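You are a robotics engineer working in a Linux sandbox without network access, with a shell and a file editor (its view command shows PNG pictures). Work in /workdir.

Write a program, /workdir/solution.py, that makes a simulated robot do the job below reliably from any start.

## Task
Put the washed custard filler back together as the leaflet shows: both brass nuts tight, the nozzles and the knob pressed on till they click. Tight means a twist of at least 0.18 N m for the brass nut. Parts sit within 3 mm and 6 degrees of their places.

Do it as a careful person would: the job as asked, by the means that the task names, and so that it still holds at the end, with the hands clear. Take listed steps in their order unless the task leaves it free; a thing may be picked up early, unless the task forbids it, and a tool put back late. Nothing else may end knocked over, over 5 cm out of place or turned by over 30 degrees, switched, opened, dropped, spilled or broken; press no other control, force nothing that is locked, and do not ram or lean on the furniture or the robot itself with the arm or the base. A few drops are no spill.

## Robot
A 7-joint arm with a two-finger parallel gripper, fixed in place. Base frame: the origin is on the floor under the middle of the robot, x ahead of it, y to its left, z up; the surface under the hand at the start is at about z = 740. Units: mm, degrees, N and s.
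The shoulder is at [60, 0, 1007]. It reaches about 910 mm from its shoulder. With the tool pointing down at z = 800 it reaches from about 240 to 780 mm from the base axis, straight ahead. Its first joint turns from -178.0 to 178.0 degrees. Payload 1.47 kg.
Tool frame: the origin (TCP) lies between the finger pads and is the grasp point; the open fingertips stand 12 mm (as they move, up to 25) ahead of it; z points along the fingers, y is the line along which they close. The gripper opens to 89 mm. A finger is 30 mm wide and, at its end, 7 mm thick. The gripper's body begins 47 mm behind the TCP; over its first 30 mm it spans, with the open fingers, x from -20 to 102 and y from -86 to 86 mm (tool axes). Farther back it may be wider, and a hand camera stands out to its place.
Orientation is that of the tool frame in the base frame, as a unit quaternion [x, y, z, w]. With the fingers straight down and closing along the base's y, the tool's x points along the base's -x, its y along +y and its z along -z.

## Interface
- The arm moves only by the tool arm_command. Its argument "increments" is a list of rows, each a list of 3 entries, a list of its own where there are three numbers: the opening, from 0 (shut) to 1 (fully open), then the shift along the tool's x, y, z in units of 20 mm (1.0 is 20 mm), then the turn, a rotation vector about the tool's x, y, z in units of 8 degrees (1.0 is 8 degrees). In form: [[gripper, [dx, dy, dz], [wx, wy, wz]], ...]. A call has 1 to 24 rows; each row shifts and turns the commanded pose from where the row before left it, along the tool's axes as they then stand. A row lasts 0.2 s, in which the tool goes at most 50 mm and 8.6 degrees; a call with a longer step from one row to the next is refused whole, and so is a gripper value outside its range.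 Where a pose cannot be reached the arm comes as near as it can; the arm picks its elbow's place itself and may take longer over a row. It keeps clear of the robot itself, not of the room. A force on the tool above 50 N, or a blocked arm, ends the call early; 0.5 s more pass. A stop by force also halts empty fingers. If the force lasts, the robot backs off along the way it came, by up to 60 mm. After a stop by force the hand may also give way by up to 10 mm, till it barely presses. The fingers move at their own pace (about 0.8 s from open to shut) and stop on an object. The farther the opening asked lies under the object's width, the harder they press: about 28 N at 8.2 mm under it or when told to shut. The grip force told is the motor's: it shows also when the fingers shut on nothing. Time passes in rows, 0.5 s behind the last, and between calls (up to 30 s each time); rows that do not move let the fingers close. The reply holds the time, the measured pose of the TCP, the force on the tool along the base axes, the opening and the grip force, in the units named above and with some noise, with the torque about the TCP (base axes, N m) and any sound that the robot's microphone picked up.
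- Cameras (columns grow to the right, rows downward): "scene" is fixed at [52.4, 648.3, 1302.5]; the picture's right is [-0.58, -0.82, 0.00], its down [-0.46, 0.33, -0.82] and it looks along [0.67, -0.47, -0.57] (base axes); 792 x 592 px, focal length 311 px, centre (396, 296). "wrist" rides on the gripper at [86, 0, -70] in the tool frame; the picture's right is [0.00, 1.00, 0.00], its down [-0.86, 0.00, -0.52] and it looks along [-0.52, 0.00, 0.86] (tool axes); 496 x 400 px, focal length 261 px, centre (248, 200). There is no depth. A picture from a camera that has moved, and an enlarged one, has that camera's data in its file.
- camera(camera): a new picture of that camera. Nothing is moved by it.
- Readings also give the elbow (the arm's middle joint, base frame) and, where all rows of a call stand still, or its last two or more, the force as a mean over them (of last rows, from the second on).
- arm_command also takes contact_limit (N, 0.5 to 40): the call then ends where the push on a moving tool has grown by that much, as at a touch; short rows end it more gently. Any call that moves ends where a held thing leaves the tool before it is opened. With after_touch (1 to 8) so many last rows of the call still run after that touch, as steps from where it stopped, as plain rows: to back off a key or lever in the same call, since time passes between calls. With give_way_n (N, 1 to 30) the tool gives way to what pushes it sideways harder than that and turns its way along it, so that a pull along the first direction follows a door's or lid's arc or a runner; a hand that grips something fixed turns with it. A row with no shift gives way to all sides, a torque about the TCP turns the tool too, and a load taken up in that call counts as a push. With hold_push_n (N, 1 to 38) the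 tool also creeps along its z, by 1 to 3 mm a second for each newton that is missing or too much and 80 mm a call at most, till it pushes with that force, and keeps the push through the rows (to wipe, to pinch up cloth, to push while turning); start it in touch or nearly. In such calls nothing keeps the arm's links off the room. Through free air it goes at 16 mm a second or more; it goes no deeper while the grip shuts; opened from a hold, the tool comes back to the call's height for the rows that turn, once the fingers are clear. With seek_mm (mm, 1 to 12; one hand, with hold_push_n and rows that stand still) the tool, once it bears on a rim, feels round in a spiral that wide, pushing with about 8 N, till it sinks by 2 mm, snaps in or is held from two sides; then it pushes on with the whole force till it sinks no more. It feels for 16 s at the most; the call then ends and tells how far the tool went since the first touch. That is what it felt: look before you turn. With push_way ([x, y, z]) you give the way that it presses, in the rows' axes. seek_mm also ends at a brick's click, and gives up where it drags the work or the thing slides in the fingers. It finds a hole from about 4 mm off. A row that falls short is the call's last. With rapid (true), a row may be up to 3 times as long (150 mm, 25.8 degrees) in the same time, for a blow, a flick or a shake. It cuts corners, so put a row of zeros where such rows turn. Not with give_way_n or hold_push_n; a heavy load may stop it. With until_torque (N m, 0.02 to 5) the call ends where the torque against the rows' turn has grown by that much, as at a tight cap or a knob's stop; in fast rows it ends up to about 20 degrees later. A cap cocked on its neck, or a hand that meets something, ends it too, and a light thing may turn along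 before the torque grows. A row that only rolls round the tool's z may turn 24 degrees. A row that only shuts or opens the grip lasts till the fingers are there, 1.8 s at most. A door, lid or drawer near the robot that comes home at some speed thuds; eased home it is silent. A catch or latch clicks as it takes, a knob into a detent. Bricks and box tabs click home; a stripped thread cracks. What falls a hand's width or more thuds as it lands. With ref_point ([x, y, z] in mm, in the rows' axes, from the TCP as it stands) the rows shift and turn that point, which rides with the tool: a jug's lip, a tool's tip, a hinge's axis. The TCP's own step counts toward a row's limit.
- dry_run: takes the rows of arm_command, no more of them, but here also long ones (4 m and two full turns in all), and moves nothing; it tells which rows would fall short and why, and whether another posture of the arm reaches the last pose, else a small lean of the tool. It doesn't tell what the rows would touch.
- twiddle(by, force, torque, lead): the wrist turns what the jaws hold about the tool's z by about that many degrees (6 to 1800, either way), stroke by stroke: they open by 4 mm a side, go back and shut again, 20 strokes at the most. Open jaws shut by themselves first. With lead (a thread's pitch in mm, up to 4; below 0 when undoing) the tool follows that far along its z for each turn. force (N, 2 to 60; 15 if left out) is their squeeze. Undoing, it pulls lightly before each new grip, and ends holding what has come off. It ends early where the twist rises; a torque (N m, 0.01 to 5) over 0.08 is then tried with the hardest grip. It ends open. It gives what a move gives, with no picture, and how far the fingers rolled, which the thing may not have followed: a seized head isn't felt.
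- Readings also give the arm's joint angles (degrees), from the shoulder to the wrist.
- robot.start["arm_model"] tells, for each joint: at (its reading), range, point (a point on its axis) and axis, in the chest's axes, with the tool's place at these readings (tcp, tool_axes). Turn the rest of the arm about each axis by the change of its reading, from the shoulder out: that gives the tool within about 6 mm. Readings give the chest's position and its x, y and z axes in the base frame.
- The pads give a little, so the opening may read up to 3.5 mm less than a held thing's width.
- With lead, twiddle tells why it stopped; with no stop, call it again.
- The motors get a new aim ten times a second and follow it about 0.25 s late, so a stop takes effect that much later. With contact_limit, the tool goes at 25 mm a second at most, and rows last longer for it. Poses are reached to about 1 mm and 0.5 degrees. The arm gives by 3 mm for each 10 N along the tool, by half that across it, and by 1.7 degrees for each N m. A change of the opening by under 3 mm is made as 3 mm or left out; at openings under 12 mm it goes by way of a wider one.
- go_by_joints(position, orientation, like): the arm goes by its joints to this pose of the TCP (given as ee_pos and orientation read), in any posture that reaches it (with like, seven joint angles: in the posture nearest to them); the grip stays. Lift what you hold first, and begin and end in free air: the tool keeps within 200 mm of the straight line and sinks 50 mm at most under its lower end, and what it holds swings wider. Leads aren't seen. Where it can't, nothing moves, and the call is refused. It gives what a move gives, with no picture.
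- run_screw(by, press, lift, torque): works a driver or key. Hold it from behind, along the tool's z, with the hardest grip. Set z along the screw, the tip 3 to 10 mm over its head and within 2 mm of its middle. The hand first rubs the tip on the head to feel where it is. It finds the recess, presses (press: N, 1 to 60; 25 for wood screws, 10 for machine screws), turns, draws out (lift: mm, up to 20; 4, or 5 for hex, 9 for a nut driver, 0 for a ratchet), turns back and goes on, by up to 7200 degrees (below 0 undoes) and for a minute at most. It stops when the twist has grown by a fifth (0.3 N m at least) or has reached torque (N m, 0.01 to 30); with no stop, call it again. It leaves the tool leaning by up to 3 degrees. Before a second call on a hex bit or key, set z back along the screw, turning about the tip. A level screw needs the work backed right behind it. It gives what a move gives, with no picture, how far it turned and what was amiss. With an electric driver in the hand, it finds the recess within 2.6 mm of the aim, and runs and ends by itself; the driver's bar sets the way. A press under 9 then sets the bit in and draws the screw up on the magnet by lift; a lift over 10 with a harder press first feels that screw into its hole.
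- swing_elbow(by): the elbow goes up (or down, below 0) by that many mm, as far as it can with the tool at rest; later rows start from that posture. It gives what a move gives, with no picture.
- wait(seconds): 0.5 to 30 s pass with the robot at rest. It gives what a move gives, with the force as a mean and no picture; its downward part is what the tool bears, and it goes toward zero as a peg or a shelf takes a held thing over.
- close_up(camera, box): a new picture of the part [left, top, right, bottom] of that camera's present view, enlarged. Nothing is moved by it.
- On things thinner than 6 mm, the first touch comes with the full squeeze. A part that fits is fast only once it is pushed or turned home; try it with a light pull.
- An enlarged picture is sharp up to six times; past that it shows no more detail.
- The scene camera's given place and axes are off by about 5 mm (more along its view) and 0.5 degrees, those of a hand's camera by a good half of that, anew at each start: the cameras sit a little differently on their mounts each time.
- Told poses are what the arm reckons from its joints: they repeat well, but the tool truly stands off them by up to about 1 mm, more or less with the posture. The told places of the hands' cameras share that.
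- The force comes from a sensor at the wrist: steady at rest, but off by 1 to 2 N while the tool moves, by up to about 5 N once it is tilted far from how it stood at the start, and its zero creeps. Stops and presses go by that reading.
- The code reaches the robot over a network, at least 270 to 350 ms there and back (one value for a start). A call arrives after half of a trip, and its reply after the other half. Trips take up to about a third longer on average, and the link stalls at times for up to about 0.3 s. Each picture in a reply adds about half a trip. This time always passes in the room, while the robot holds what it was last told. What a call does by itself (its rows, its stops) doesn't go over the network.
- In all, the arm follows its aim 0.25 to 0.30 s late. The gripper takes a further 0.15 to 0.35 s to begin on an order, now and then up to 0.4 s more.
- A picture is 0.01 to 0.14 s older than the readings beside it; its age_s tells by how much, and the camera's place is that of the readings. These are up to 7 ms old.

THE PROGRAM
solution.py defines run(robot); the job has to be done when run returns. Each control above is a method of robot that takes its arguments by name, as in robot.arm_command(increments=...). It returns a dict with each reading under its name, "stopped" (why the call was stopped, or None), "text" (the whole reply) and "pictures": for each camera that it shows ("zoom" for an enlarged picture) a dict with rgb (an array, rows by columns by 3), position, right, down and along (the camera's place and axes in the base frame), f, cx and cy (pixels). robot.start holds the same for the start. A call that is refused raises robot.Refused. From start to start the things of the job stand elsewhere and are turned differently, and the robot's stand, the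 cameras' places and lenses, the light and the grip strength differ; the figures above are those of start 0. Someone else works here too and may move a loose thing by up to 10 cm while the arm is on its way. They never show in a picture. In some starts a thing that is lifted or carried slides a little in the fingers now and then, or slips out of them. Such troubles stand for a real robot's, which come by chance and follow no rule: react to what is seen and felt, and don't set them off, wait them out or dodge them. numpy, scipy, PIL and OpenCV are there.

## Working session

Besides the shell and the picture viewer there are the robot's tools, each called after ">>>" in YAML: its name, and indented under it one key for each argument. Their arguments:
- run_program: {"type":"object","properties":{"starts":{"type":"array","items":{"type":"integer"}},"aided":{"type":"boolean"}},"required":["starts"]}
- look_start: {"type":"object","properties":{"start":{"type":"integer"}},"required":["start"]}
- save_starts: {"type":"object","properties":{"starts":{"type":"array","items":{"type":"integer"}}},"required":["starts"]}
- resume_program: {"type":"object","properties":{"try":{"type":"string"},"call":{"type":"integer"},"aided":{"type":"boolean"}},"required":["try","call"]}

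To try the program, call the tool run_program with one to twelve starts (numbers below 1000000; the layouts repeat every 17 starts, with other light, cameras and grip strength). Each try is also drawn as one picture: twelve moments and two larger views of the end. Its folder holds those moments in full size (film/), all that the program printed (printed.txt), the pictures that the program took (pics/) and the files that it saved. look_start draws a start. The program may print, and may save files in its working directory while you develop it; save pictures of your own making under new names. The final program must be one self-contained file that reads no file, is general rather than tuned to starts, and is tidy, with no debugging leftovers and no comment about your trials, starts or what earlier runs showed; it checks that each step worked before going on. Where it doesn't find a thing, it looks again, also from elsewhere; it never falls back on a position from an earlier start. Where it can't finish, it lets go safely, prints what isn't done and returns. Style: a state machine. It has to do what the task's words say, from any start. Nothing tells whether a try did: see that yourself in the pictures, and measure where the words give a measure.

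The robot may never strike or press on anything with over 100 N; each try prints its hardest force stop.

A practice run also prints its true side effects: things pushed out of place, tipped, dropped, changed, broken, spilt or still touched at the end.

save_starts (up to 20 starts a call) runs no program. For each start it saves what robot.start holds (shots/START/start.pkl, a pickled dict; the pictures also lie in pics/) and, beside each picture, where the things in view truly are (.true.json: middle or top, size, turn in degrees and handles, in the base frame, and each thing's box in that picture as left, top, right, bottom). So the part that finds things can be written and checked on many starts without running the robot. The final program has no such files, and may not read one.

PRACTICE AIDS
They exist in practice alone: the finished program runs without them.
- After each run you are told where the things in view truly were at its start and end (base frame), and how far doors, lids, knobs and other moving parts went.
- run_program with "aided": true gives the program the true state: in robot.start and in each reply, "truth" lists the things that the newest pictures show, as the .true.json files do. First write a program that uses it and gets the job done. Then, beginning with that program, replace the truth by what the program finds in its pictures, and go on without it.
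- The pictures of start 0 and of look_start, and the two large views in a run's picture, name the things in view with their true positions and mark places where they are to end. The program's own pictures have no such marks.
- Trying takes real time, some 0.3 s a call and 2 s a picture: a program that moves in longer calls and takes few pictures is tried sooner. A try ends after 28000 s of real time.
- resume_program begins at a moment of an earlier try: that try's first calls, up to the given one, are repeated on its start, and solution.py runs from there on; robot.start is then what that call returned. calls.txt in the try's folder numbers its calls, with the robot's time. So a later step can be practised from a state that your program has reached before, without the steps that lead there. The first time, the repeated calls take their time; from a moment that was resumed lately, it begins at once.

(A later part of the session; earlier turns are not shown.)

```bash
cd /workdir && ls && wc -l src/*.py && cat src/90_machine.py
```

```text
build.py
dev
ed.py
lg.py
pics
runs
shots
show.py
solution.py
src
st.py
start0
stats.py
tile.py
   94 src/10_geometry.py
  179 src/20_solids.py
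  246 src/30_parts.py
  200 src/40_fit.py
  232 src/50_search.py
  178 src/60_world.py
  117 src/70_arm.py
  201 src/80_plan.py
  462 src/90_machine.py
 1909 total
# ---------------------------------------------------------------- the state machine

MOST_SETBACKS = 10
HOME = 2.8
TIGHT = 0.3


class Setback(Exception):
    """Something did not go as it should."""


def require(condition, trouble):
    if not condition:
        raise Setback(trouble)


class Job:
    """Each state is a method that returns the next state. A failed check leads to `recover`.

    `thing` is the part at hand, `hold` its pose in the tool's frame while it is held, `seat` its goal in the host's."""

    def __init__(self, robot):
        self.robot, self.arm = robot, Arm(robot)
        self.world, self.views = None, []
        self.steps = list(STEPS)
        self.begin_step()

    def begin_step(self):
        self.thing = self.grip = self.hold = self.seat = None
        self.setbacks = self.put_downs = self.arm.clicks = 0
        self.failed_grips, self.visited, self.felt_home = [], [], False

    def advance(self, state):
        try:
            return state()
        except (Setback, self.robot.Refused) as trouble:
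            print(f"{self.step.kind.name}, {state.__name__}: {trouble}")
            self.setbacks += 1
            if self.setbacks > MOST_SETBACKS:
                return self.give_up if self.setbacks < MOST_SETBACKS + 4 else None
            return self.recover

    # ------------------------------------------------------------ what the states share

    @property
    def step(self):
        return self.steps[0] if self.steps else STEPS[-1]

    @property
    def host(self):
        return self.world.all(self.step.host)[0]

    @property
    def seen(self):
        """The score from which a fit counts; a part that has had to be looked for may show less well."""
        return max(0.32, 0.5 - 0.06 * self.setbacks)

    def loose(self):
        return [thing for thing in self.world.all(self.step.kind) if not thing.mounted]

    def off_seat(self, pose):
        """How far a pose is out along the seat's axis, how far beside it, and by how many degrees it is turned."""
        relative, period = inverse(self.host.pose @ self.step.seat) @ pose, self.step.kind.period
        yaw = abs(wrap(heading(relative[:3, 0]), period)) if period >= 90 else 0.0
        return relative[2, 3], length(relative[:2, 3]), max(yaw, angle_between(relative[:3, 2], UP))

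    def engaged(self, pose):
        out, beside, turned = self.off_seat(pose)
        return -6 < out < self.step.lead_in + 1.5 and beside < 6 and turned < 15

    def seated(self, pose):
        out, beside, turned = self.off_seat(pose)
        return abs(out) < 3.5 and beside < 3.5 and turned < 6

    def distance_out(self):
        return self.off_seat(self.arm.pose @ self.hold)[0]

    def tool_for(self, distance):
        """The tool's pose that has the held part this far out from its seat."""
        return self.host.pose @ self.seat @ shift(z=distance) @ inverse(self.hold)

    def goals(self, thing):
        goals = [self.host.pose @ self.step.seat @ spin for spin in thing.kind.spins]
        if self.engaged(thing.pose):
            return [min(goals, key=lambda goal: length(rotvec(inverse(goal) @ thing.pose)))]
        return goals

    def holding(self):
        return self.hold is not None and self.arm.width > 0.45 * self.grip.width

    def travel(self, goal, slack=0.6):
        """Go to a pose, clear of all known things. The arm may end `slack` times 10 mm or 7 degrees short of it."""
        arm, held = self.arm, self.hold is not None
        obstacles = self.world.obstacles(*[self.thing] * held) if self.world else []
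        load = (self.thing.kind.shape, self.hold) if held else None
        route = plan_route(arm, goal, obstacles, load)
        if not arm.can_follow(route + [raised(goal, -80)]):
            arm.unwind(in_the_clear(raised(arm.pose, 60), arm.width, obstacles, load))
            route = plan_route(arm, goal, obstacles, load)
        arm.follow(route + [goal])
        require(not arm.stopped and rows_needed(arm.pose, goal, 10) < slack, arm.stopped or "the arm fell short")

    def slide_to(self, distance, limit):
        """Move the held part along the seat's axis, unless the force on it grows by the limit."""
        axis = (self.host.pose @ self.seat)[:3, 2]
        self.arm.line(shift(*axis * (distance - self.distance_out())) @ self.arm.aim, 4, contact_limit=limit)
        require(self.holding(), "it slipped out of the fingers")

    def push(self, force, rows=10, **options):
        self.arm.stand(rows, hold_push_n=force, push_way=(-self.hold[:3, 2]).tolist(), **options)
        require(self.holding(), "it slipped out of the fingers")

    def let_go(self):
        if self.hold is not None:
            self.thing.pose, self.hold = self.arm.pose @ self.hold, None
        self.arm.open(self.grip.opening)

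    def withdraw(self):
        over, before, _ = way_in(self.arm.aim, self.step.kind)
        self.arm.follow(straight(self.arm.aim, before, 13) + straight(before, over))

    def over_seat(self, height, opening):
        """An upright pose of the tool with its fingertips this high over the seat."""
        tool = swing(self.arm.aim[:3, 2], -UP) @ self.arm.aim
        tool[:3, 3] = carry(self.host.pose @ self.seat, UP * (height + fingertip(opening)))
        return tool

    def overlook(self, place):
        """Two views from above of the surroundings of a place."""
        bearing, radius = heading(place - SHOULDER), np.clip(length((place - SHOULDER)[:2]) - 35, 280, 690)
        views = []
        for side in (-1, 1):
            aside = side * np.degrees((45 + 8 * self.setbacks) / radius)
            tool = within_reach(from_polar([bearing + aside, radius, max(TABLE + 220, place[2] + 110), 0, -26, 0]))
            self.travel(in_the_clear(tool, FULL_OPENING, self.world.obstacles()), slack=8)
            views.append(self.arm.look())
        return views

    def see_thing(self):
        """Measure where the part lies. Tells how far (mm) it is from where it was thought to be."""
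        thing, shape, others = self.thing, self.thing.kind.shape, self.world.bodies(self.thing)
        before = thing.skin
        view = self.arm.look(before)
        guesses = [(self.world.settled(thing.kind, thing.pose, 3, 25), LYING, 5)] * (thing.kind not in PLATES)
        guesses += [(thing.pose, LEANING, 5), (thing.pose, LEANING, 9)]
        fit = best_fit(*[Fit([view], shape, *guess, others) for guess in guesses])
        require(fit.score > self.seen, "it is not where it was")
        thing.pose = fit.pose
        return length(thing.skin - before).max()

    def see_hold(self):
        """Measure how the part sits in the fingers, between which it may have slid or swung."""
        thing, arm = self.thing, self.arm
        guess, shape, others = arm.pose @ self.hold, thing.kind.shape, self.world.bodies(thing)
        view = arm.look(carry(guess, shape.skin), 12)
        guess = arm.pose @ self.hold
        fit = best_fit(Fit([view], shape, guess, FIRM_HOLD, 2.5, others, arm.pose),
                       Fit([view], shape, guess, LOOSE_HOLD, 6, others, arm.pose))
        if fit.score < 0.55:
            whole = arm.look()
            swings = [about((guess @ self.grip.frame)[:3, 3], turn(*angle * arm.pose[:3, 1])) @ guess
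                      for angle in np.arange(-60, 60, 200 / shape.radius)]
            hits = rummage(whole, thing.kind, swings, lattice(16, 1) @ (arm.pose @ turn(x=90))[:3, :3].T)[:3]
            fit = best_fit(fit, *[Fit([view, whole], shape, hit, LOOSE_HOLD, 4, others, arm.pose) for hit in hits])
        require(fit.score > self.seen, "it does not sit in the fingers as it should")
        thing.pose, self.hold = fit.pose, inverse(arm.pose) @ fit.pose

    def see_host(self):
        """Measure the base and the part's host from where the hand is. False if the base is not where it was."""
        for host in dict.fromkeys((self.world.all(BASE)[0], self.host)):
            view = self.arm.look(host.skin, 8)
            fit = best_fit(*[Fit([view], host.kind.shape, host.pose, spread, reach, self.world.bodies(host))
                             for spread, reach in ((SETTLED, 3), (LYING, 9))])
            in_view = sum(len(trace.edges) for trace in fit.traces) > 0.8 * host.kind.shape.radius
            if in_view and fit.score > 0.35:
                self.world.move(host, fit.pose)
            elif in_view and host.kind is BASE:
                return False
        return True

    def put_down(self, goals):
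        """Set the held part down, if possible so that it can go on to one of the goals. Tells whether it lies level."""
        picks = [(0, self.grip.shut(self.hold))]
        _, level, rest = plan_detour(self.world, self.thing, picks, goals)
        if not level:
            rest = plan_righting(self.world, self.thing, picks)[2]
        require(rest is not None, "there is no place to set it down")
        tool = rest @ inverse(self.hold)
        self.travel(raised(tool, self.grip.lift))
        self.arm.line(raised(tool, -1), 4, contact_limit=6)
        self.let_go()
        self.thing.pose = rest
        self.withdraw()
        return bool(level)

    # ------------------------------------------------------------ states: getting to know the table

    def sweep(self):
        scene = View(self.robot.start["pictures"]["scene"])
        middle = heading(scene.on_level(scene.centre, TABLE)[0] - SHOULDER) - 10 + wrap(9 * self.setbacks, 40)
        self.views, self.arm.opening = [], FULL_OPENING
        for radius, height, lean, offsets in ((530, 1100, -34, range(60, -61, -20)), (370, 1070, -24, range(-45, 56, 25))):
            for offset in offsets:
                bearing = np.clip(middle + offset, -WIDEST_BEARING, WIDEST_BEARING)
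                self.travel(from_polar([bearing, radius, height, 0, lean, 0]), slack=8)
                self.views.append(self.arm.look())
        return self.take_stock if self.world else self.calibrate

    def calibrate(self):
        rough = World(self.views)
        base = rough.spot(rough.mosaic(self.views), BASE)
        require(base, "the filler's base is not to be seen")
        bearing, radius = to_polar(shift(*base.middle) @ turn(x=180))[:2]
        views = []
        for roll in (135, 45, -45, -135):
            self.travel(from_polar([bearing, radius, TABLE + 200, 0, 0, roll]), slack=3)
            views.append(self.arm.look(base.skin))
        correction, base.pose = calibrate(views, BASE.shape, base.pose)
        require(all(Fit([view], BASE.shape, base.pose, SETTLED, 1.5).score > 0.35 for view in views), "the base has moved")
        self.arm.correction = correction
        for view in self.views:
            view.pose = view.told @ correction
        self.world = World(self.views)
        self.world.things, self.world.floor = [base], float(base.pose[2, 3])
        return self.take_stock

    def take_stock(self):
        world = self.world
        for kinds in (PARTS[:9], (STAND, *PARTS[9:])):
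            mosaic = world.mosaic(self.views)
            for kind in world.missing(kinds):
                world.add(world.spot(mosaic, kind))
        world.supports = world.supports or [(SUPPORT, t.pose) for t in world.things if t.kind in PLATES]
        for kind in world.missing(PARTS):
            world.add(likeliest(world.comb(self.views, kind), 1.8))
        require(self.setbacks or not world.missing(PARTS), "not all parts are to be seen")
        return self.choose if self.loose() else self.scour

    def scour(self):
        """The part lies level nowhere: pick out what looks most like it, to be looked at from close by."""
        hints = self.world.comb(self.views, self.step.kind)
        for hint in hints:
            hint.score -= 0.25 * sum(length(hint.middle - place) < 60 for place in self.visited)
        self.thing = likeliest(hints, 0)
        require(self.thing, "it is not to be seen")
        self.world.add(self.thing)
        self.visited.append(self.thing.middle)
        return self.search

    # ------------------------------------------------------------ states: one step of the leaflet

    def choose(self):
        loose = [thing for thing in self.loose() if self.engaged(thing.pose)] or self.loose()
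        require(loose, "it is not to be seen")
        for plans in zip(*[plan_pick(self.world, thing, self.goals(thing), self.failed_grips) for thing in loose]):
            _, grip, goal, self.thing = cheapest((*plan, thing) for plan, thing in zip(plans, loose))
            if grip:
                self.grip, self.seat = grip, inverse(self.host.pose) @ goal
                return self.approach
        self.failed_grips = []
        raise Setback("there is no way to grip it")

    def approach(self):
        thing, arm, grip = self.thing, self.arm, self.grip
        arm.opening = grip.opening
        self.travel(way_in(thing.pose @ grip.tool, thing.kind)[0])
        require(self.see_thing() < 25, "it is not where it was")
        _, before, tool = way_in(thing.pose @ grip.tool, thing.kind)
        require(stretch(tool) < LONGEST_STRETCH + 5, "it is out of reach")
        require(clearance(tool, grip.opening, self.world.obstacles(thing)) > -1, "another thing is in the way")
        require(arm.follow(straight(arm.aim, before, 20)), "the arm was stopped")
        return self.pick

    def pick(self):
        thing, arm, grip = self.thing, self.arm, self.grip
        self.see_thing()
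        _, before, tool = way_in(thing.pose @ grip.tool, thing.kind)
        arm.follow([before] + straight(before, tool, 5), contact_limit=5)
        require(length((arm.pose - tool)[:3, 3]) < 4, "the fingers met something")
        arm.open(0)
        require(abs(arm.width - grip.width) < 5 and arm.width > 1.4, "the fingers missed it")
        self.hold, self.felt_home = grip.hold.copy(), False
        self.hold[[0, 2], 3] -= (inverse(tool) @ arm.pose)[[0, 2], 3]
        return self.align if self.engaged(thing.pose) else self.lift

    def lift(self):
        require(self.arm.line(raised(self.arm.aim, self.grip.lift), 12) and self.holding(), "it slipped out of the fingers")
        self.see_hold()
        return self.carry

    def carry(self):
        _, grip, goal = plan_direct(self.world, self.thing, [(0, self.grip.shut(self.hold))], self.goals(self.thing))
        if not grip:
            return self.set_down
        self.seat = inverse(self.host.pose) @ goal
        self.travel(self.tool_for(self.step.lead_in + 18))
        require(self.holding(), "it slipped out of the fingers")
        return self.align

    def set_down(self):
        level = self.put_down(self.goals(self.thing))
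        self.put_downs += 1
        require(self.put_downs < 3, "it still lies badly")
        return self.choose if level else self.search

    def align(self):
        self.see_hold()
        if not self.see_host():
            return self.find_base
        distance = self.distance_out()
        if distance > self.step.lead_in + 2:
            require(rows_needed(self.arm.pose, self.tool_for(distance), 10) < 0.6, "it has shifted")
        self.arm.line(self.tool_for(np.clip(distance, 0.5, self.step.lead_in + 4)), 5, contact_limit=12)
        return self.insert

    def insert(self):
        stalls = 0
        while self.distance_out() > self.step.firm + HOME:
            before = self.distance_out()
            self.slide_to(-1.5, 6)
            if self.distance_out() > max(before - 1, self.step.firm + HOME):
                require(stalls < 2, "it does not go onto its seat")
                stalls += 1
                self.push(9, 6, seek_mm=2 + min(self.setbacks, 3))
                require(self.distance_out() < before - 1.5, "it does not go onto its seat")
        finishes = {KNOB: self.press_down, TRAY: self.rub_in, NOZZLE: self.press_on, NUT: self.screw}
        return finishes.get(self.step.kind, self.release)

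    def rub_in(self):
        """The tray has little play in its shelf and may ride on the rim, so a fingertip on its floor rubs it in."""
        arm = self.arm
        self.let_go()
        arm.line(raised(arm.aim, -10), 2, contact_limit=3)
        strokes = np.array([(0, 0), (0, -9), (8, -8), (-8, -8), (0, -5)]) @ self.host.pose[:3, :2].T
        tools = [shift(*stroke) @ arm.aim for stroke in strokes]
        arm.follow([tool for a, b in zip(tools, tools[1:]) for tool in straight(a, b, 2)], hold_push_n=6)
        height = self.off_seat(arm.pose @ shift(z=fingertip(arm.width)))[0]
        arm.line(raised(arm.aim, 8))
        require(height < 7.5 + self.setbacks, "it does not lie flat")
        return self.release

    def press_down(self):
        """The knob takes more force than the grip passes on, so the shut fingertips press it."""
        arm = self.arm
        self.let_go()
        top = self.over_seat(KNOB.shape.high[2], 0)
        arm.follow(straight(arm.aim, raised(arm.aim, 25), 13) + straight(raised(arm.aim, 25), raised(top, 10)))
        arm.open(0)
        arm.line(raised(top, -3), 2.5, contact_limit=4)
        for force in (34, 38):
            if not arm.clicks:
                arm.stand(12, hold_push_n=force)
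        arm.stand(6, hold_push_n=1)
        arm.line(raised(top, 10))
        require(arm.clicks, "it did not click")
        return self.release

    def press_on(self):
        for force in (12, 16, 22):
            if not self.arm.clicks:
                self.push(force)
        self.push(1, 6)
        require(self.arm.clicks, "it did not click")
        return self.release

    def screw(self):
        arm = self.arm
        height = np.clip(self.distance_out(), 0, self.step.firm) + 3
        self.let_go()
        arm.line(self.over_seat(height, self.grip.width), 4, contact_limit=8)
        for _ in range(5):
            if not arm.read(self.robot.twiddle(by=1800, force=20, torque=TIGHT, lead=1.25)):
                break
        require("torque asked" in (arm.stopped or ""), "it did not come tight")
        return self.release

    def release(self):
        self.let_go()
        self.thing.pose, self.felt_home = self.host.pose @ self.seat, True
        self.withdraw()
        return self.verify

    def verify(self):
        thing = self.thing
        view = self.arm.look(thing.skin)
        fits = [Fit([view], thing.kind.shape, thing.pose, spread, 4, self.world.bodies(thing)) for spread in (LYING, LEANING)]
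        fit = fits[fits[1].score > fits[0].score + 0.2]
        require(fit.score > 0.3 and self.seated(fit.pose), "it is not on its seat")
        return self.next_step

    def next_step(self):
        self.thing.pose, self.thing.mounted = self.host.pose @ self.seat, True
        self.steps.pop(0)
        self.begin_step()
        return self.choose if self.steps else self.finish

    def finish(self):
        self.arm.line(raised(self.arm.aim, 40))
        print("The custard filler is assembled.")

    # ------------------------------------------------------------ states: when something went wrong

    def recover(self):
        arm = self.arm
        arm.stand(1)
        if not self.thing:
            return self.sweep
        if not self.holding():
            if self.grip:
                self.let_go()
            self.withdraw()
            self.failed_grips += [self.grip] * (self.setbacks > 1)
            return self.search
        afresh = self.setbacks % 4 == 0
        if self.engaged(arm.pose @ self.hold):
            self.slide_to(self.step.lead_in + 15 if afresh else self.distance_out() + 5, 14)
            if self.engaged(arm.pose @ self.hold) or not afresh:
                return self.align
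        arm.line(raised(arm.aim, 20))
        if afresh:
            return self.set_down
        self.see_hold()
        return self.carry

    def search(self):
        """Look for the part round the place where it was last."""
        world, lost = self.world, self.thing
        self.arm.opening = FULL_OPENING
        views = self.overlook(lost.middle)
        world.things.remove(lost)
        found = likeliest(world.hunt(views, lost.kind), max(1.25, 1.8 - 0.1 * self.setbacks * (not self.felt_home)))
        if self.felt_home and (not found or self.seated(found.pose)):
            found = lost
        self.thing = found or world.spot(world.mosaic(views), lost.kind)
        world.add(self.thing)
        require(self.thing, "it is not to be seen")
        return self.next_step if self.thing is lost else self.choose

    def find_base(self):
        base = self.world.all(BASE)[0]
        self.arm.line(raised(self.arm.aim, 70))
        views = self.overlook(base.middle + 130 * UP)
        found = likeliest(self.world.hunt(views, BASE), 1.2)
        if found:
            self.world.move(base, found.pose)
        raise Setback("the base has moved" if found else "the base is not to be seen")

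    def give_up(self):
        if self.setbacks == MOST_SETBACKS + 1:
            print("Not done:", ", ".join(step.kind.name for step in self.steps))
        if self.holding() and not self.engaged(self.arm.pose @ self.hold):
            self.put_down([])
        elif self.grip:
            self.let_go()
            self.withdraw()


def run(robot):
    job = Job(robot)
    state = job.sweep
    while state:
        state = job.advance(state)
```

```bash
cd /workdir && cat src/30_parts.py src/70_arm.py
```

```text
# ---------------------------------------------------------------- the hand

def fingertip(opening):
    """How far the fingertips stand ahead of the TCP; the linkage swings them forward as it shuts."""
    return np.sqrt(55.0 ** 2 - (opening / 2 - 8.94) ** 2) - 29.74


def rod(radius, z0, z1, chamfer=0.0):
    top = [(radius, z1 - chamfer), (radius - chamfer, z1)] if chamfer else [(radius, z1)]
    return [(0, z0), (radius, z0), *top, (0, z1)]


def pebble(radius, z0, z1, fillet):
    return np.vstack([[(0, z0)], arc(fillet, radius - fillet, z0 + fillet, -90, 0, 5),
                      arc(fillet, radius - fillet, z1 - fillet, 0, 90, 5), [(0, z1)]])


def block(x0, x1, y0, y1, z0, z1, spacing=8.0):
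    return Prism(rectangle(x0, x1, y0, y1), z0, z1, spacing=spacing)


def side_view(outline, half_width):
    """A prism from an outline in the y-z plane."""
    return Moved(Prism(outline, -half_width, half_width, spacing=8), turn(z=90) @ turn(x=90))


FINGER = Shape(block(-15, 15, 0, 7, -22, 0, 4), block(-16, 16, 0, 13, -45, -18, 5),
               side_view([(0, -45), (5, -53), (24, -68), (33, -61), (18, -40)], 17))
KNUCKLE = Shape(side_view([(-6, -6), (44, 4), (51, 13), (41, 45), (30, 45)], 9))
PALM = Shape(block(-20, 20, -46, 46, -80, -47), block(-29, 29, -52, 52, -115, -80),
             block(-38, 38, -48, 48, -150, -115), block(-60, -30, -20, 20, -150, -92),
             block(72, 114, -17, 17, -100, -62), block(38, 72, -10, 10, -140, -95),
             Turned(rod(48, -220, -150), spacing=12), Turned(rod(55, -300, -220), spacing=12))
WRIST = Shape(Turned(pebble(62, -58, 58, 45), spacing=12))


def fingers(tool, opening):
    return [(FINGER, tool @ turn(z=side) @ shift(0, opening / 2, fingertip(opening))) for side in (0, 180)]


def knuckles(tool, opening):
    angle = 40.2 - np.degrees(np.arcsin((opening / 2 - 8.94) / 55))
    return [(KNUCKLE, tool @ turn(z=side) @ shift(0, 35, -91) @ turn(x=angle)) for side in (0, 180)]


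class Grip:
    """A way to hold a part: `tool` is the tool's pose in the part's frame, `hold` the part's in the tool's once shut.

    The pads pinch at the origin of `frame`, closing along its y, and reach `depth` mm past it along its z.
    The hand may `lean` in the pads' plane, or `cant` out of it if the part rolls round to meet them.
    Unless it `carries`, the grip only serves to shift a part on the table."""

    def __init__(self, frame, width, depth, lean=0.0, cant=0.0, cost=0.0, gape=14.0, carries=True):
        past = (depth - 15 * abs(np.sin(np.radians(lean)))) / np.cos(np.radians(lean))
        offset = turn(y=lean) @ shift(z=past - fingertip(width))
        self.tool, self.hold = frame @ turn(x=cant) @ offset, inverse(frame @ offset)
        self.frame, self.carries, self.lift, self.least_room = frame, carries, 40.0 if carries else 6.0, 0.8
        self.width, self.opening, self.cost = width, width + gape, cost + abs(lean) / 20 + abs(cant) / 4

    def shut(self, hold):
        """This grip with the part at a given pose in the fingers."""
        grip = copy.copy(self)
        grip.tool, grip.hold, grip.least_room = inverse(hold), hold, -1.0
        return grip


def grips(height, width, depth, yaws, leans=(0,), radius=0.0, **options):
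    """Grips from above, at `radius` from the part's axis, with the camera on either side."""
    return [Grip(turn(z=yaw) @ shift(0, radius, height) @ turn(z=side) @ turn(x=180), width, depth, lean, **options)
            for yaw in yaws for side in ((0, 180) if radius else (0,)) for lean in leans]


def side_grips(height, width, depth, spins, leans=(0,), rolls=(0, 180), **options):
    """Grips on a part that lies on its side; at a roll of 90 the pads close along its axis."""
    return [Grip(turn(z=spin) @ shift(z=height) @ turn(y=90) @ turn(z=roll), width, depth, lean, **options)
            for spin in spins for roll in rolls for lean in leans]


def edge_grips(radius, thickness, yaws, slides=(0,)):
    """Makeshift grips across the thickness of a flat part whose edge stands up."""
    return [Grip(turn(z=yaw) @ shift(radius, slide, thickness / 2) @ turn(y=-90) @ turn(z=roll), thickness, 6, cant=cant,
                 cost=4 + abs(slide) / 20, gape=10 + abs(cant) / 2.5, carries=False)
            for yaw in yaws for slide in slides for roll in (90, 270) for cant in (0, 20, -20, 35, -35)]


def slant_grips(width, thickness):
    """Makeshift grips across the width of a plate that has one long edge on the table."""
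    return [Grip(turn(z=yaw) @ shift(slide, 0, thickness / 2) @ turn(x=180 + slant), width * cos + thickness * abs(sin),
                 (width * abs(sin) + thickness * cos) / 2 - short, cost=3 + short + abs(slide) / 20, gape=10, carries=False)
            for slant in range(-40, 41, 2) for cos, sin in [turn(z=slant)[:2, 0]]
            for yaw in (0, 180) for slide in (0, -30, 30) for short in (1, thickness / 2)]


# ---------------------------------------------------------------- the things on the table

class Kind:
    """A sort of thing: its shape and colour, the poses in which it can lie, and how it may be held.

    It looks the same after every `period` degrees about its z (0: it is round), and upside down if it is `two_sided`."""

    def __init__(self, name, shape, colour, period, holds=(), makeshifts=(), rests=(np.eye(4),), count=1,
                 two_sided=False, stand_off=25.0):
        self.name, self.shape, self.colour, self.period, self.stand_off = name, shape, colour, period, stand_off
        self.grips, self.makeshifts, self.count, self.two_sided = list(holds), list(makeshifts), count, two_sided
        self.rests = [grounded(shape, rest) for rest in rests]
        self.spins = [turn(z=angle) for angle in np.arange(0, 360, period or 15)]
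        self.ups = np.array([(rest @ spin)[2, :3] for rest in rests for spin in self.spins])

    def yaws(self, pose, step):
        """The turns about the vertical that make the thing look different from how it lies."""
        return np.arange(0, (self.period or 1) if abs(pose[2, 2]) > 0.99 else 360, step)

    def face_up(self, pose):
        return pose @ about(self.shape.middle, turn(y=180)) if self.two_sided and pose[2, 2] < 0 else pose

    def levelled(self, pose):
        """The way of lying on the table that is nearest to a pose, at the origin."""
        return grounded(self.shape, pose @ swing(self.ups[np.argmax(self.ups @ pose[2, :3])], pose[2, :3]))

    def pinches(self):
        """Makeshift grips for a part that has tumbled: from all round each line of closing, also with the pads' corners."""
        lines = {grip.frame.tobytes(): grip for grip in self.grips}.values()
        slides = (0, -0.5 * self.shape.radius, 0.5 * self.shape.radius) if self.period >= 180 else (0,)
        return [Grip(line.frame @ shift(slide) @ turn(y=pitch) @ shift(aside), line.width, depth, gape=10, carries=False,
                     cost=6 - depth / 2 + abs(slide) / 20 + abs(aside) / 9)
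                for line in lines for slide in slides for pitch in ALL_ROUND
                for aside, depth in ((0, 7), (0, 2.5), (9, 4.5), (-9, 4.5))] + self.makeshifts


def bottom(shape, pose):
    return float(carry(pose, shape.edges[:, 0])[:, 2].min())


def grounded(shape, pose):
    """The pose shifted so that the body stands on the origin."""
    return shift(*-carry(pose, shape.middle)[:2], -bottom(shape, pose)) @ pose


def pump_plate(thickness, *holes):
    return Prism(rectangle(-73, 73, -29, 29, 8), 0, thickness, [arc(4.6, 58), arc(4.6, -58), *holes])


def pump_chamber(radius):
    waist = np.degrees(np.arccos(17 / radius))
    return np.vstack([arc(radius, 17, 0, waist - 180, 180 - waist, 40)[:-1],
                      arc(radius, -17, 0, waist, 360 - waist, 40)[:-1]])


def lobes():
    return arc(1, steps=120) * (16 + 4.5 * np.cos(4 * np.radians(np.arange(0, 360, 3))))[:, None]


ALL_ROUND = range(0, 360, 15)
FLATS = range(0, 360, 45)
LEANS = (0, 12, -12, 22, -22, 32, -32, 42, -42)

TABLE_TOP = Kind("table", Shape(Turned(rod(2, 0, 1), core=(498, 273), spacing=8)), "wood", 180)
LEAFLET = Kind("leaflet", Shape(block(-212, 212, -6, 6, 0, 8, 4)), "light", 180)
LEAFLET_BOARD = Shape(side_view([(-12, 0), (190, 0), (190, 280), (150, 280)], 215))
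WALL = Shape(block(-600, 600, 275, 335, 0, 800, 200))
SUPPORT = Shape(block(-90, 90, -55, 55, -15, 5))
STAND = Kind("hopper stand", Shape(Turned([(0, 0), (40, 0), (40, 5), (22, 5), (22, 19), (18, 19), (18, 5), (0, 5)])),
             "grey", 0)
BASE = Kind("filler base", Shape(
    Turned(pebble(3, 5, 80, 3), (0, 30), (82, 62), 3), block(-72, 28, 50, 86, 78, 80.1, 1.5),
    Turned(rod(4, 80, 138, 1), (-58, 0)), Turned(rod(4, 80, 138, 1), (58, 0)), Turned(rod(3, 80, 91, 0.6), (55, 68)),
    Prism(arc(6.2, -17, 0, 45, 405, 4), 80, 106), Prism(arc(6.2, 17, 0, steps=4), 80, 106),
    Prism(rectangle(-61.6, 61.6, -104.6, -35), 11, 17, [rectangle(-56.2, 56.2, -101.1, -42.8)], 4),
    block(-61, 61, -104, -35, 5, 11, 30), block(-40, 40, 0, 60, 0, 5, 30)), "light", 360)

KNOB = Kind("dose knob", Shape(Turned(pebble(15, 0, 18, 1.2), spacing=1)), "red", 0,
            grips(10, 30, 7, ALL_ROUND, LEANS[:5]), two_sided=True)
TRAY = Kind("drip tray", Shape(Turned(np.vstack([[(0, 0)], arc(2.5, 4.5, 2.5, -90, 0, 5), arc(1, 6, 19, 0, 180, 9),
                                                 arc(2, 3, 4.4, 0, -90, 5), [(0, 2.4)]]), core=(48, 21))), "dark", 180,
            grips(14, 3, 6, (0, 180), LEANS[:3], radius=26.5, gape=17)
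            + grips(10, 56, 3, (0, 180), cost=6, gape=10, carries=False), edge_grips(24, 20, (90, 270), (0, -30, 30)))
WEAR_PLATE = Kind("wear plate", Shape(pump_plate(6, arc(7, 17), arc(7, -17))), "light", 180,
                  grips(3, 58, 3.5, (0, 180)) + grips(3, 58, 2, (0, 180), LEANS[:3], cost=1),
                  slant_grips(58, 6) + edge_grips(22, 6, (90, 270), (0, -40, 40)), two_sided=True)
ROTOR = Kind("lobe rotor", Shape(Prism(lobes(), 0, 22, [rectangle(-5, 5, -5, 5)], 1.2)), "light", 90,
             grips(14, 32, 8, (45, 135, 225, 315), LEANS[:5]), count=2, two_sided=True)
HOUSING = Kind("pump housing", Shape(pump_plate(24, pump_chamber(22.2)), *[
    Moved(Turned(rod(5, 0, 13, 1), spacing=1), shift(x, -29, 12) @ turn(x=90)) for x in (-30, 30)]), "blue", 360,
    grips(14, 58, 9, (0, 180), LEANS[:5]), edge_grips(20, 24, (90, 270), (0, -40, 40)), two_sided=True)
GASKET = Kind("pump gasket", Shape(pump_plate(4, pump_chamber(22.2))), "red", 180,
              grips(2, 58, 4, (0, 180)) + grips(2, 58, 1.2, (0, 180), LEANS[:3], cost=1),
              slant_grips(58, 4) + edge_grips(22, 4, (90, 270), (0, -40, 40)), two_sided=True)
COVER = Kind("pump cover", Shape(pump_plate(8, arc(12)),
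                                 Turned([(17, 7), (22, 7), (22, 24), (18.5, 24), (17, 22.5)])), "dark", 180,
             grips(16, 44, 6.5, ALL_ROUND, LEANS[:5]) + grips(4, 58, 3, (0, 180), cost=6, carries=False),
             edge_grips(22, 8, (90, 270), (-42, 42)))
NUT = Kind("brass nut", Shape(Prism(arc(12.9, steps=12), 0, 14, [arc(4.7, steps=12)], 1)), "brass", 30,
           grips(8, 25, 5.5, range(15, 360, 30), LEANS[:5]), count=2, two_sided=True)
NOZZLE = Kind("filling nozzle", Shape(Prism(arc(9.55, 0, 0, 22.5, 382.5, 8), 0, 17.7, [arc(5.4, steps=16)], 1.2),
                                      Turned([(0, 17.7), (8.8, 17.7), (4, 28.5), (2.9, 72), (0, 72)], spacing=1.2)),
              "light", 45,
              side_grips(18, 17.6, 6.5, FLATS, (0, 5, -5, 15, -15))
              + [grip for cant, depth in ((12, 4.5), (-12, 4.5), (18, 2.6), (-18, 2.6))
                 for grip in side_grips(18, 17.6, depth, FLATS, (5, -5), cant=cant, gape=10)]
              + side_grips(48, 7.5, 5, FLATS, (5, -5), cost=5, gape=10, carries=False)
              + side_grips(36, 72, 1.2, FLATS, rolls=(90, 270), cost=6, gape=10, carries=False),
              rests=[turn(x=96)], count=2)
HOPPER = Kind("hopper", Shape(Turned([(13, 0), (16, 0), (16, 20), (52, 50), (52, 120), (49, 120), (49, 51.5),
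                                      (13, 21.5)])), "steel", 0,
              grips(108, 6.5, 12, ALL_ROUND, LEANS, radius=48.7, gape=20)
              + side_grips(2, 32, 9, ALL_ROUND, cost=6, carries=False),
              rests=[np.eye(4), turn(x=90)], stand_off=46)
FOLLOWER = Kind("follower plate", Shape(Turned([(0, 0), (47.5, 0), (47.5, 5), (4.6, 5), (4.6, 43), (0, 43)]),
                                        Turned(pebble(11, 42, 58, 2))), "blue", 0,
                grips(50, 22, 12, ALL_ROUND, LEANS), edge_grips(41, 5, ALL_ROUND))
LID = Kind("hopper lid", Shape(Turned([(0, 0), (47.5, 0), (47.5, 6), (54, 6), (54, 10), (7, 10), (7, 19), (0, 19)]),
                               Turned(pebble(13, 18, 34, 3))), "dark", 0,
           grips(26, 26, 11, ALL_ROUND, LEANS), edge_grips(44, 10, ALL_ROUND))
PARTS = (HOUSING, GASKET, FOLLOWER, WEAR_PLATE, LID, COVER, TRAY, KNOB, HOPPER, ROTOR, NUT, NOZZLE)


class Step:
    """A part's seat in the frame of the thing that takes it.

    The part meets that thing `lead_in` mm before it is home; the last `firm` mm have to be pressed or screwed."""

    def __init__(self, kind, host, seat, lead_in, firm=0):
        self.kind, self.host, self.seat, self.lead_in, self.firm = kind, host, seat, lead_in, firm


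STEPS = (
    Step(KNOB, BASE, shift(55, 68, 80.5), 10, 1),
    Step(TRAY, BASE, shift(0, -72, 11), 6),
    Step(WEAR_PLATE, BASE, shift(z=80), 58),
    Step(ROTOR, BASE, shift(-17, 0, 86), 20),
    Step(ROTOR, BASE, shift(17, 0, 86) @ turn(z=45), 20),
    Step(HOUSING, BASE, shift(z=86), 52),
    Step(GASKET, BASE, shift(z=110), 28),
    Step(COVER, BASE, shift(z=114), 24),
    Step(NUT, BASE, shift(-58, 0, 122), 16, 7),
    Step(NUT, BASE, shift(58, 0, 122), 16, 7),
    Step(NOZZLE, HOUSING, shift(-30, -29, 12) @ turn(x=90), 13, 5),
    Step(NOZZLE, HOUSING, shift(30, -29, 12) @ turn(x=90), 13, 5),
    Step(HOPPER, COVER, shift(z=8), 16),
    Step(FOLLOWER, HOPPER, shift(z=50.5), 70),
    Step(LID, HOPPER, shift(z=114), 6),
)


# ---------------------------------------------------------------- the arm

def wrist(tool):
    """Where the middle of the wrist is at a tool pose: behind the hand, and off its axis toward the shoulder."""
    axis = tool[:3, 2]
    flange = tool[:3, 3] - 247 * axis - SHOULDER
    return SHOULDER + flange - 76 * unit(flange - axis * (flange @ axis))


def stretch(tool):
    return length(wrist(tool) - SHOULDER)


def within_reach(tool):
    """The pose drawn in toward the robot as far as the arm's length asks."""
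    inward = unit((SHOULDER - tool[:3, 3]) * (1, 1, 0))
    for _ in range(4):
        tool = shift(*inward * max(0, stretch(tool) - LONGEST_STRETCH)) @ tool
    return tool


def rows_needed(a, b, stride=44.0):
    step = inverse(a) @ b
    return max(length(step[:3, 3]) / stride, length(rotvec(step)) / 7.4)


def subdivide(pose_at, stride=44.0):
    """Poses along a curve over 0..1, close enough together for the arm's rows."""
    count = max(1, int(np.ceil(rows_needed(pose_at(0), pose_at(1), stride))))
    while True:
        poses = [pose_at(i / count) for i in range(count + 1)]
        if all(rows_needed(a, b, stride) <= 1.001 for a, b in zip(poses, poses[1:])):
            return poses[1:]
        count += 1


def straight(a, b, stride=44.0):
    return subdivide(lambda share: blend(a, b, share), stride)


class Arm:
    """The robot. `pose` is the tool's measured pose and `aim` the commanded one, from which the rows count."""

    def __init__(self, robot):
        self.robot, self.correction, self.opening = robot, np.eye(4), FULL_OPENING
        self.clicks = 0
        self.read(robot.start)
        self.lens = View(robot.start["pictures"]["wrist"])
        self.mounts = [inverse(self.pose) @ self.lens.told]
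        self.lens.pose = self.mounts[0]

    def read(self, reply):
        self.pose = self.aim = shift(*reply["ee_pos"])
        self.pose[:3, :3] = Rotation.from_quat(reply["orientation"]).as_matrix()
        self.width, self.stopped, self.text = reply["gripper_width"], reply["stopped"], reply["text"]
        self.force = np.array(reply.get("mean force", reply["contact_force"]), float)
        self.clicks += any(sound in self.text.partition("heard:")[2].split("\n")[0] for sound in ("snap", "click"))
        self.joints = np.array(reply["joint angles"], float)
        return not self.stopped and "out of reach" not in self.text

    def rows(self, poses):
        steps = [inverse(a) @ b for a, b in zip([self.aim, *poses], poses)]
        return [[self.opening / FULL_OPENING, *np.round([step[:3, 3] / 20, rotvec(step) / 8], 5).tolist()]
                for step in steps]

    def can_follow(self, poses):
        return "fall short" not in self.robot.dry_run(increments=self.rows(poses[::-len(poses) // 24][::-1]))["text"]

    def unwind(self, pose):
        """Go to a pose close by and bring the elbow back in line with the tool, in steps that keep the tool steady."""
        bearing, *_, roll = to_polar(pose)
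        place, orientation = pose[:3, 3].tolist(), Rotation.from_matrix(pose[:3, :3]).as_quat().tolist()
        for joints in np.linspace(self.joints, [bearing, 0, 0, 100, 0, 70, -roll], 4)[1:]:
            self.read(self.robot.go_by_joints(position=place, orientation=orientation, like=joints.tolist()))

    def follow(self, poses, **options):
        """Go through the poses, one to a row. False if something stopped the arm."""
        for first in range(0, len(poses), 24):
            ends = poses[first:first + 24]
            if not self.read(self.robot.arm_command(increments=self.rows(ends), **options)):
                return False
            if "hold_push_n" not in options and rows_needed(ends[-1], self.pose, 10) < 0.3:
                self.aim = blend(ends[-1], self.pose, 0.2)
        return True

    def line(self, goal, stride=25.0, **options):
        return self.follow(straight(self.aim, goal, stride), **options)

    def stand(self, rows=2, **options):
        return self.follow([self.aim] * rows, **options)

    def open(self, opening):
        self.opening = float(np.clip(opening, 0, FULL_OPENING))
        return self.stand(3)

    def look(self, points=None, margin=15.0):
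        """A picture from the hand, enlarged to show the points with a margin (mm) round them."""
        picture = None
        if points is not None:
            local = carry(inverse(self.pose), points)
            pixels = self.lens.project(local).clip(0, self.lens.size)
            border = margin * self.lens.focal / max(self.lens.depth(local).mean(), 50)
            share = max(np.max((np.ptp(pixels, axis=0) + 2 * border) / self.lens.size), 1 / 5)
            if share < 0.9:
                half = share * self.lens.size / 2
                middle = np.clip((pixels.min(axis=0) + pixels.max(axis=0)) / 2, half + 1, self.lens.size - half - 1)
                box = np.append(middle - half, middle + half).tolist()
                picture = self.robot.close_up(camera="wrist", box=box)["pictures"]["zoom"]
        picture = picture or self.robot.camera(camera="wrist")["pictures"]["wrist"]
        view = View(picture, self.correction)
        self.mounts.append(inverse(self.pose) @ view.told)
        self.lens.pose = blend(self.lens.pose, self.mounts[-1], 1 / (len(self.mounts) - 1))
        self.pose = view.told @ inverse(self.lens.pose)
        view.screens = fingers(self.pose, self.width)
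        return view
```

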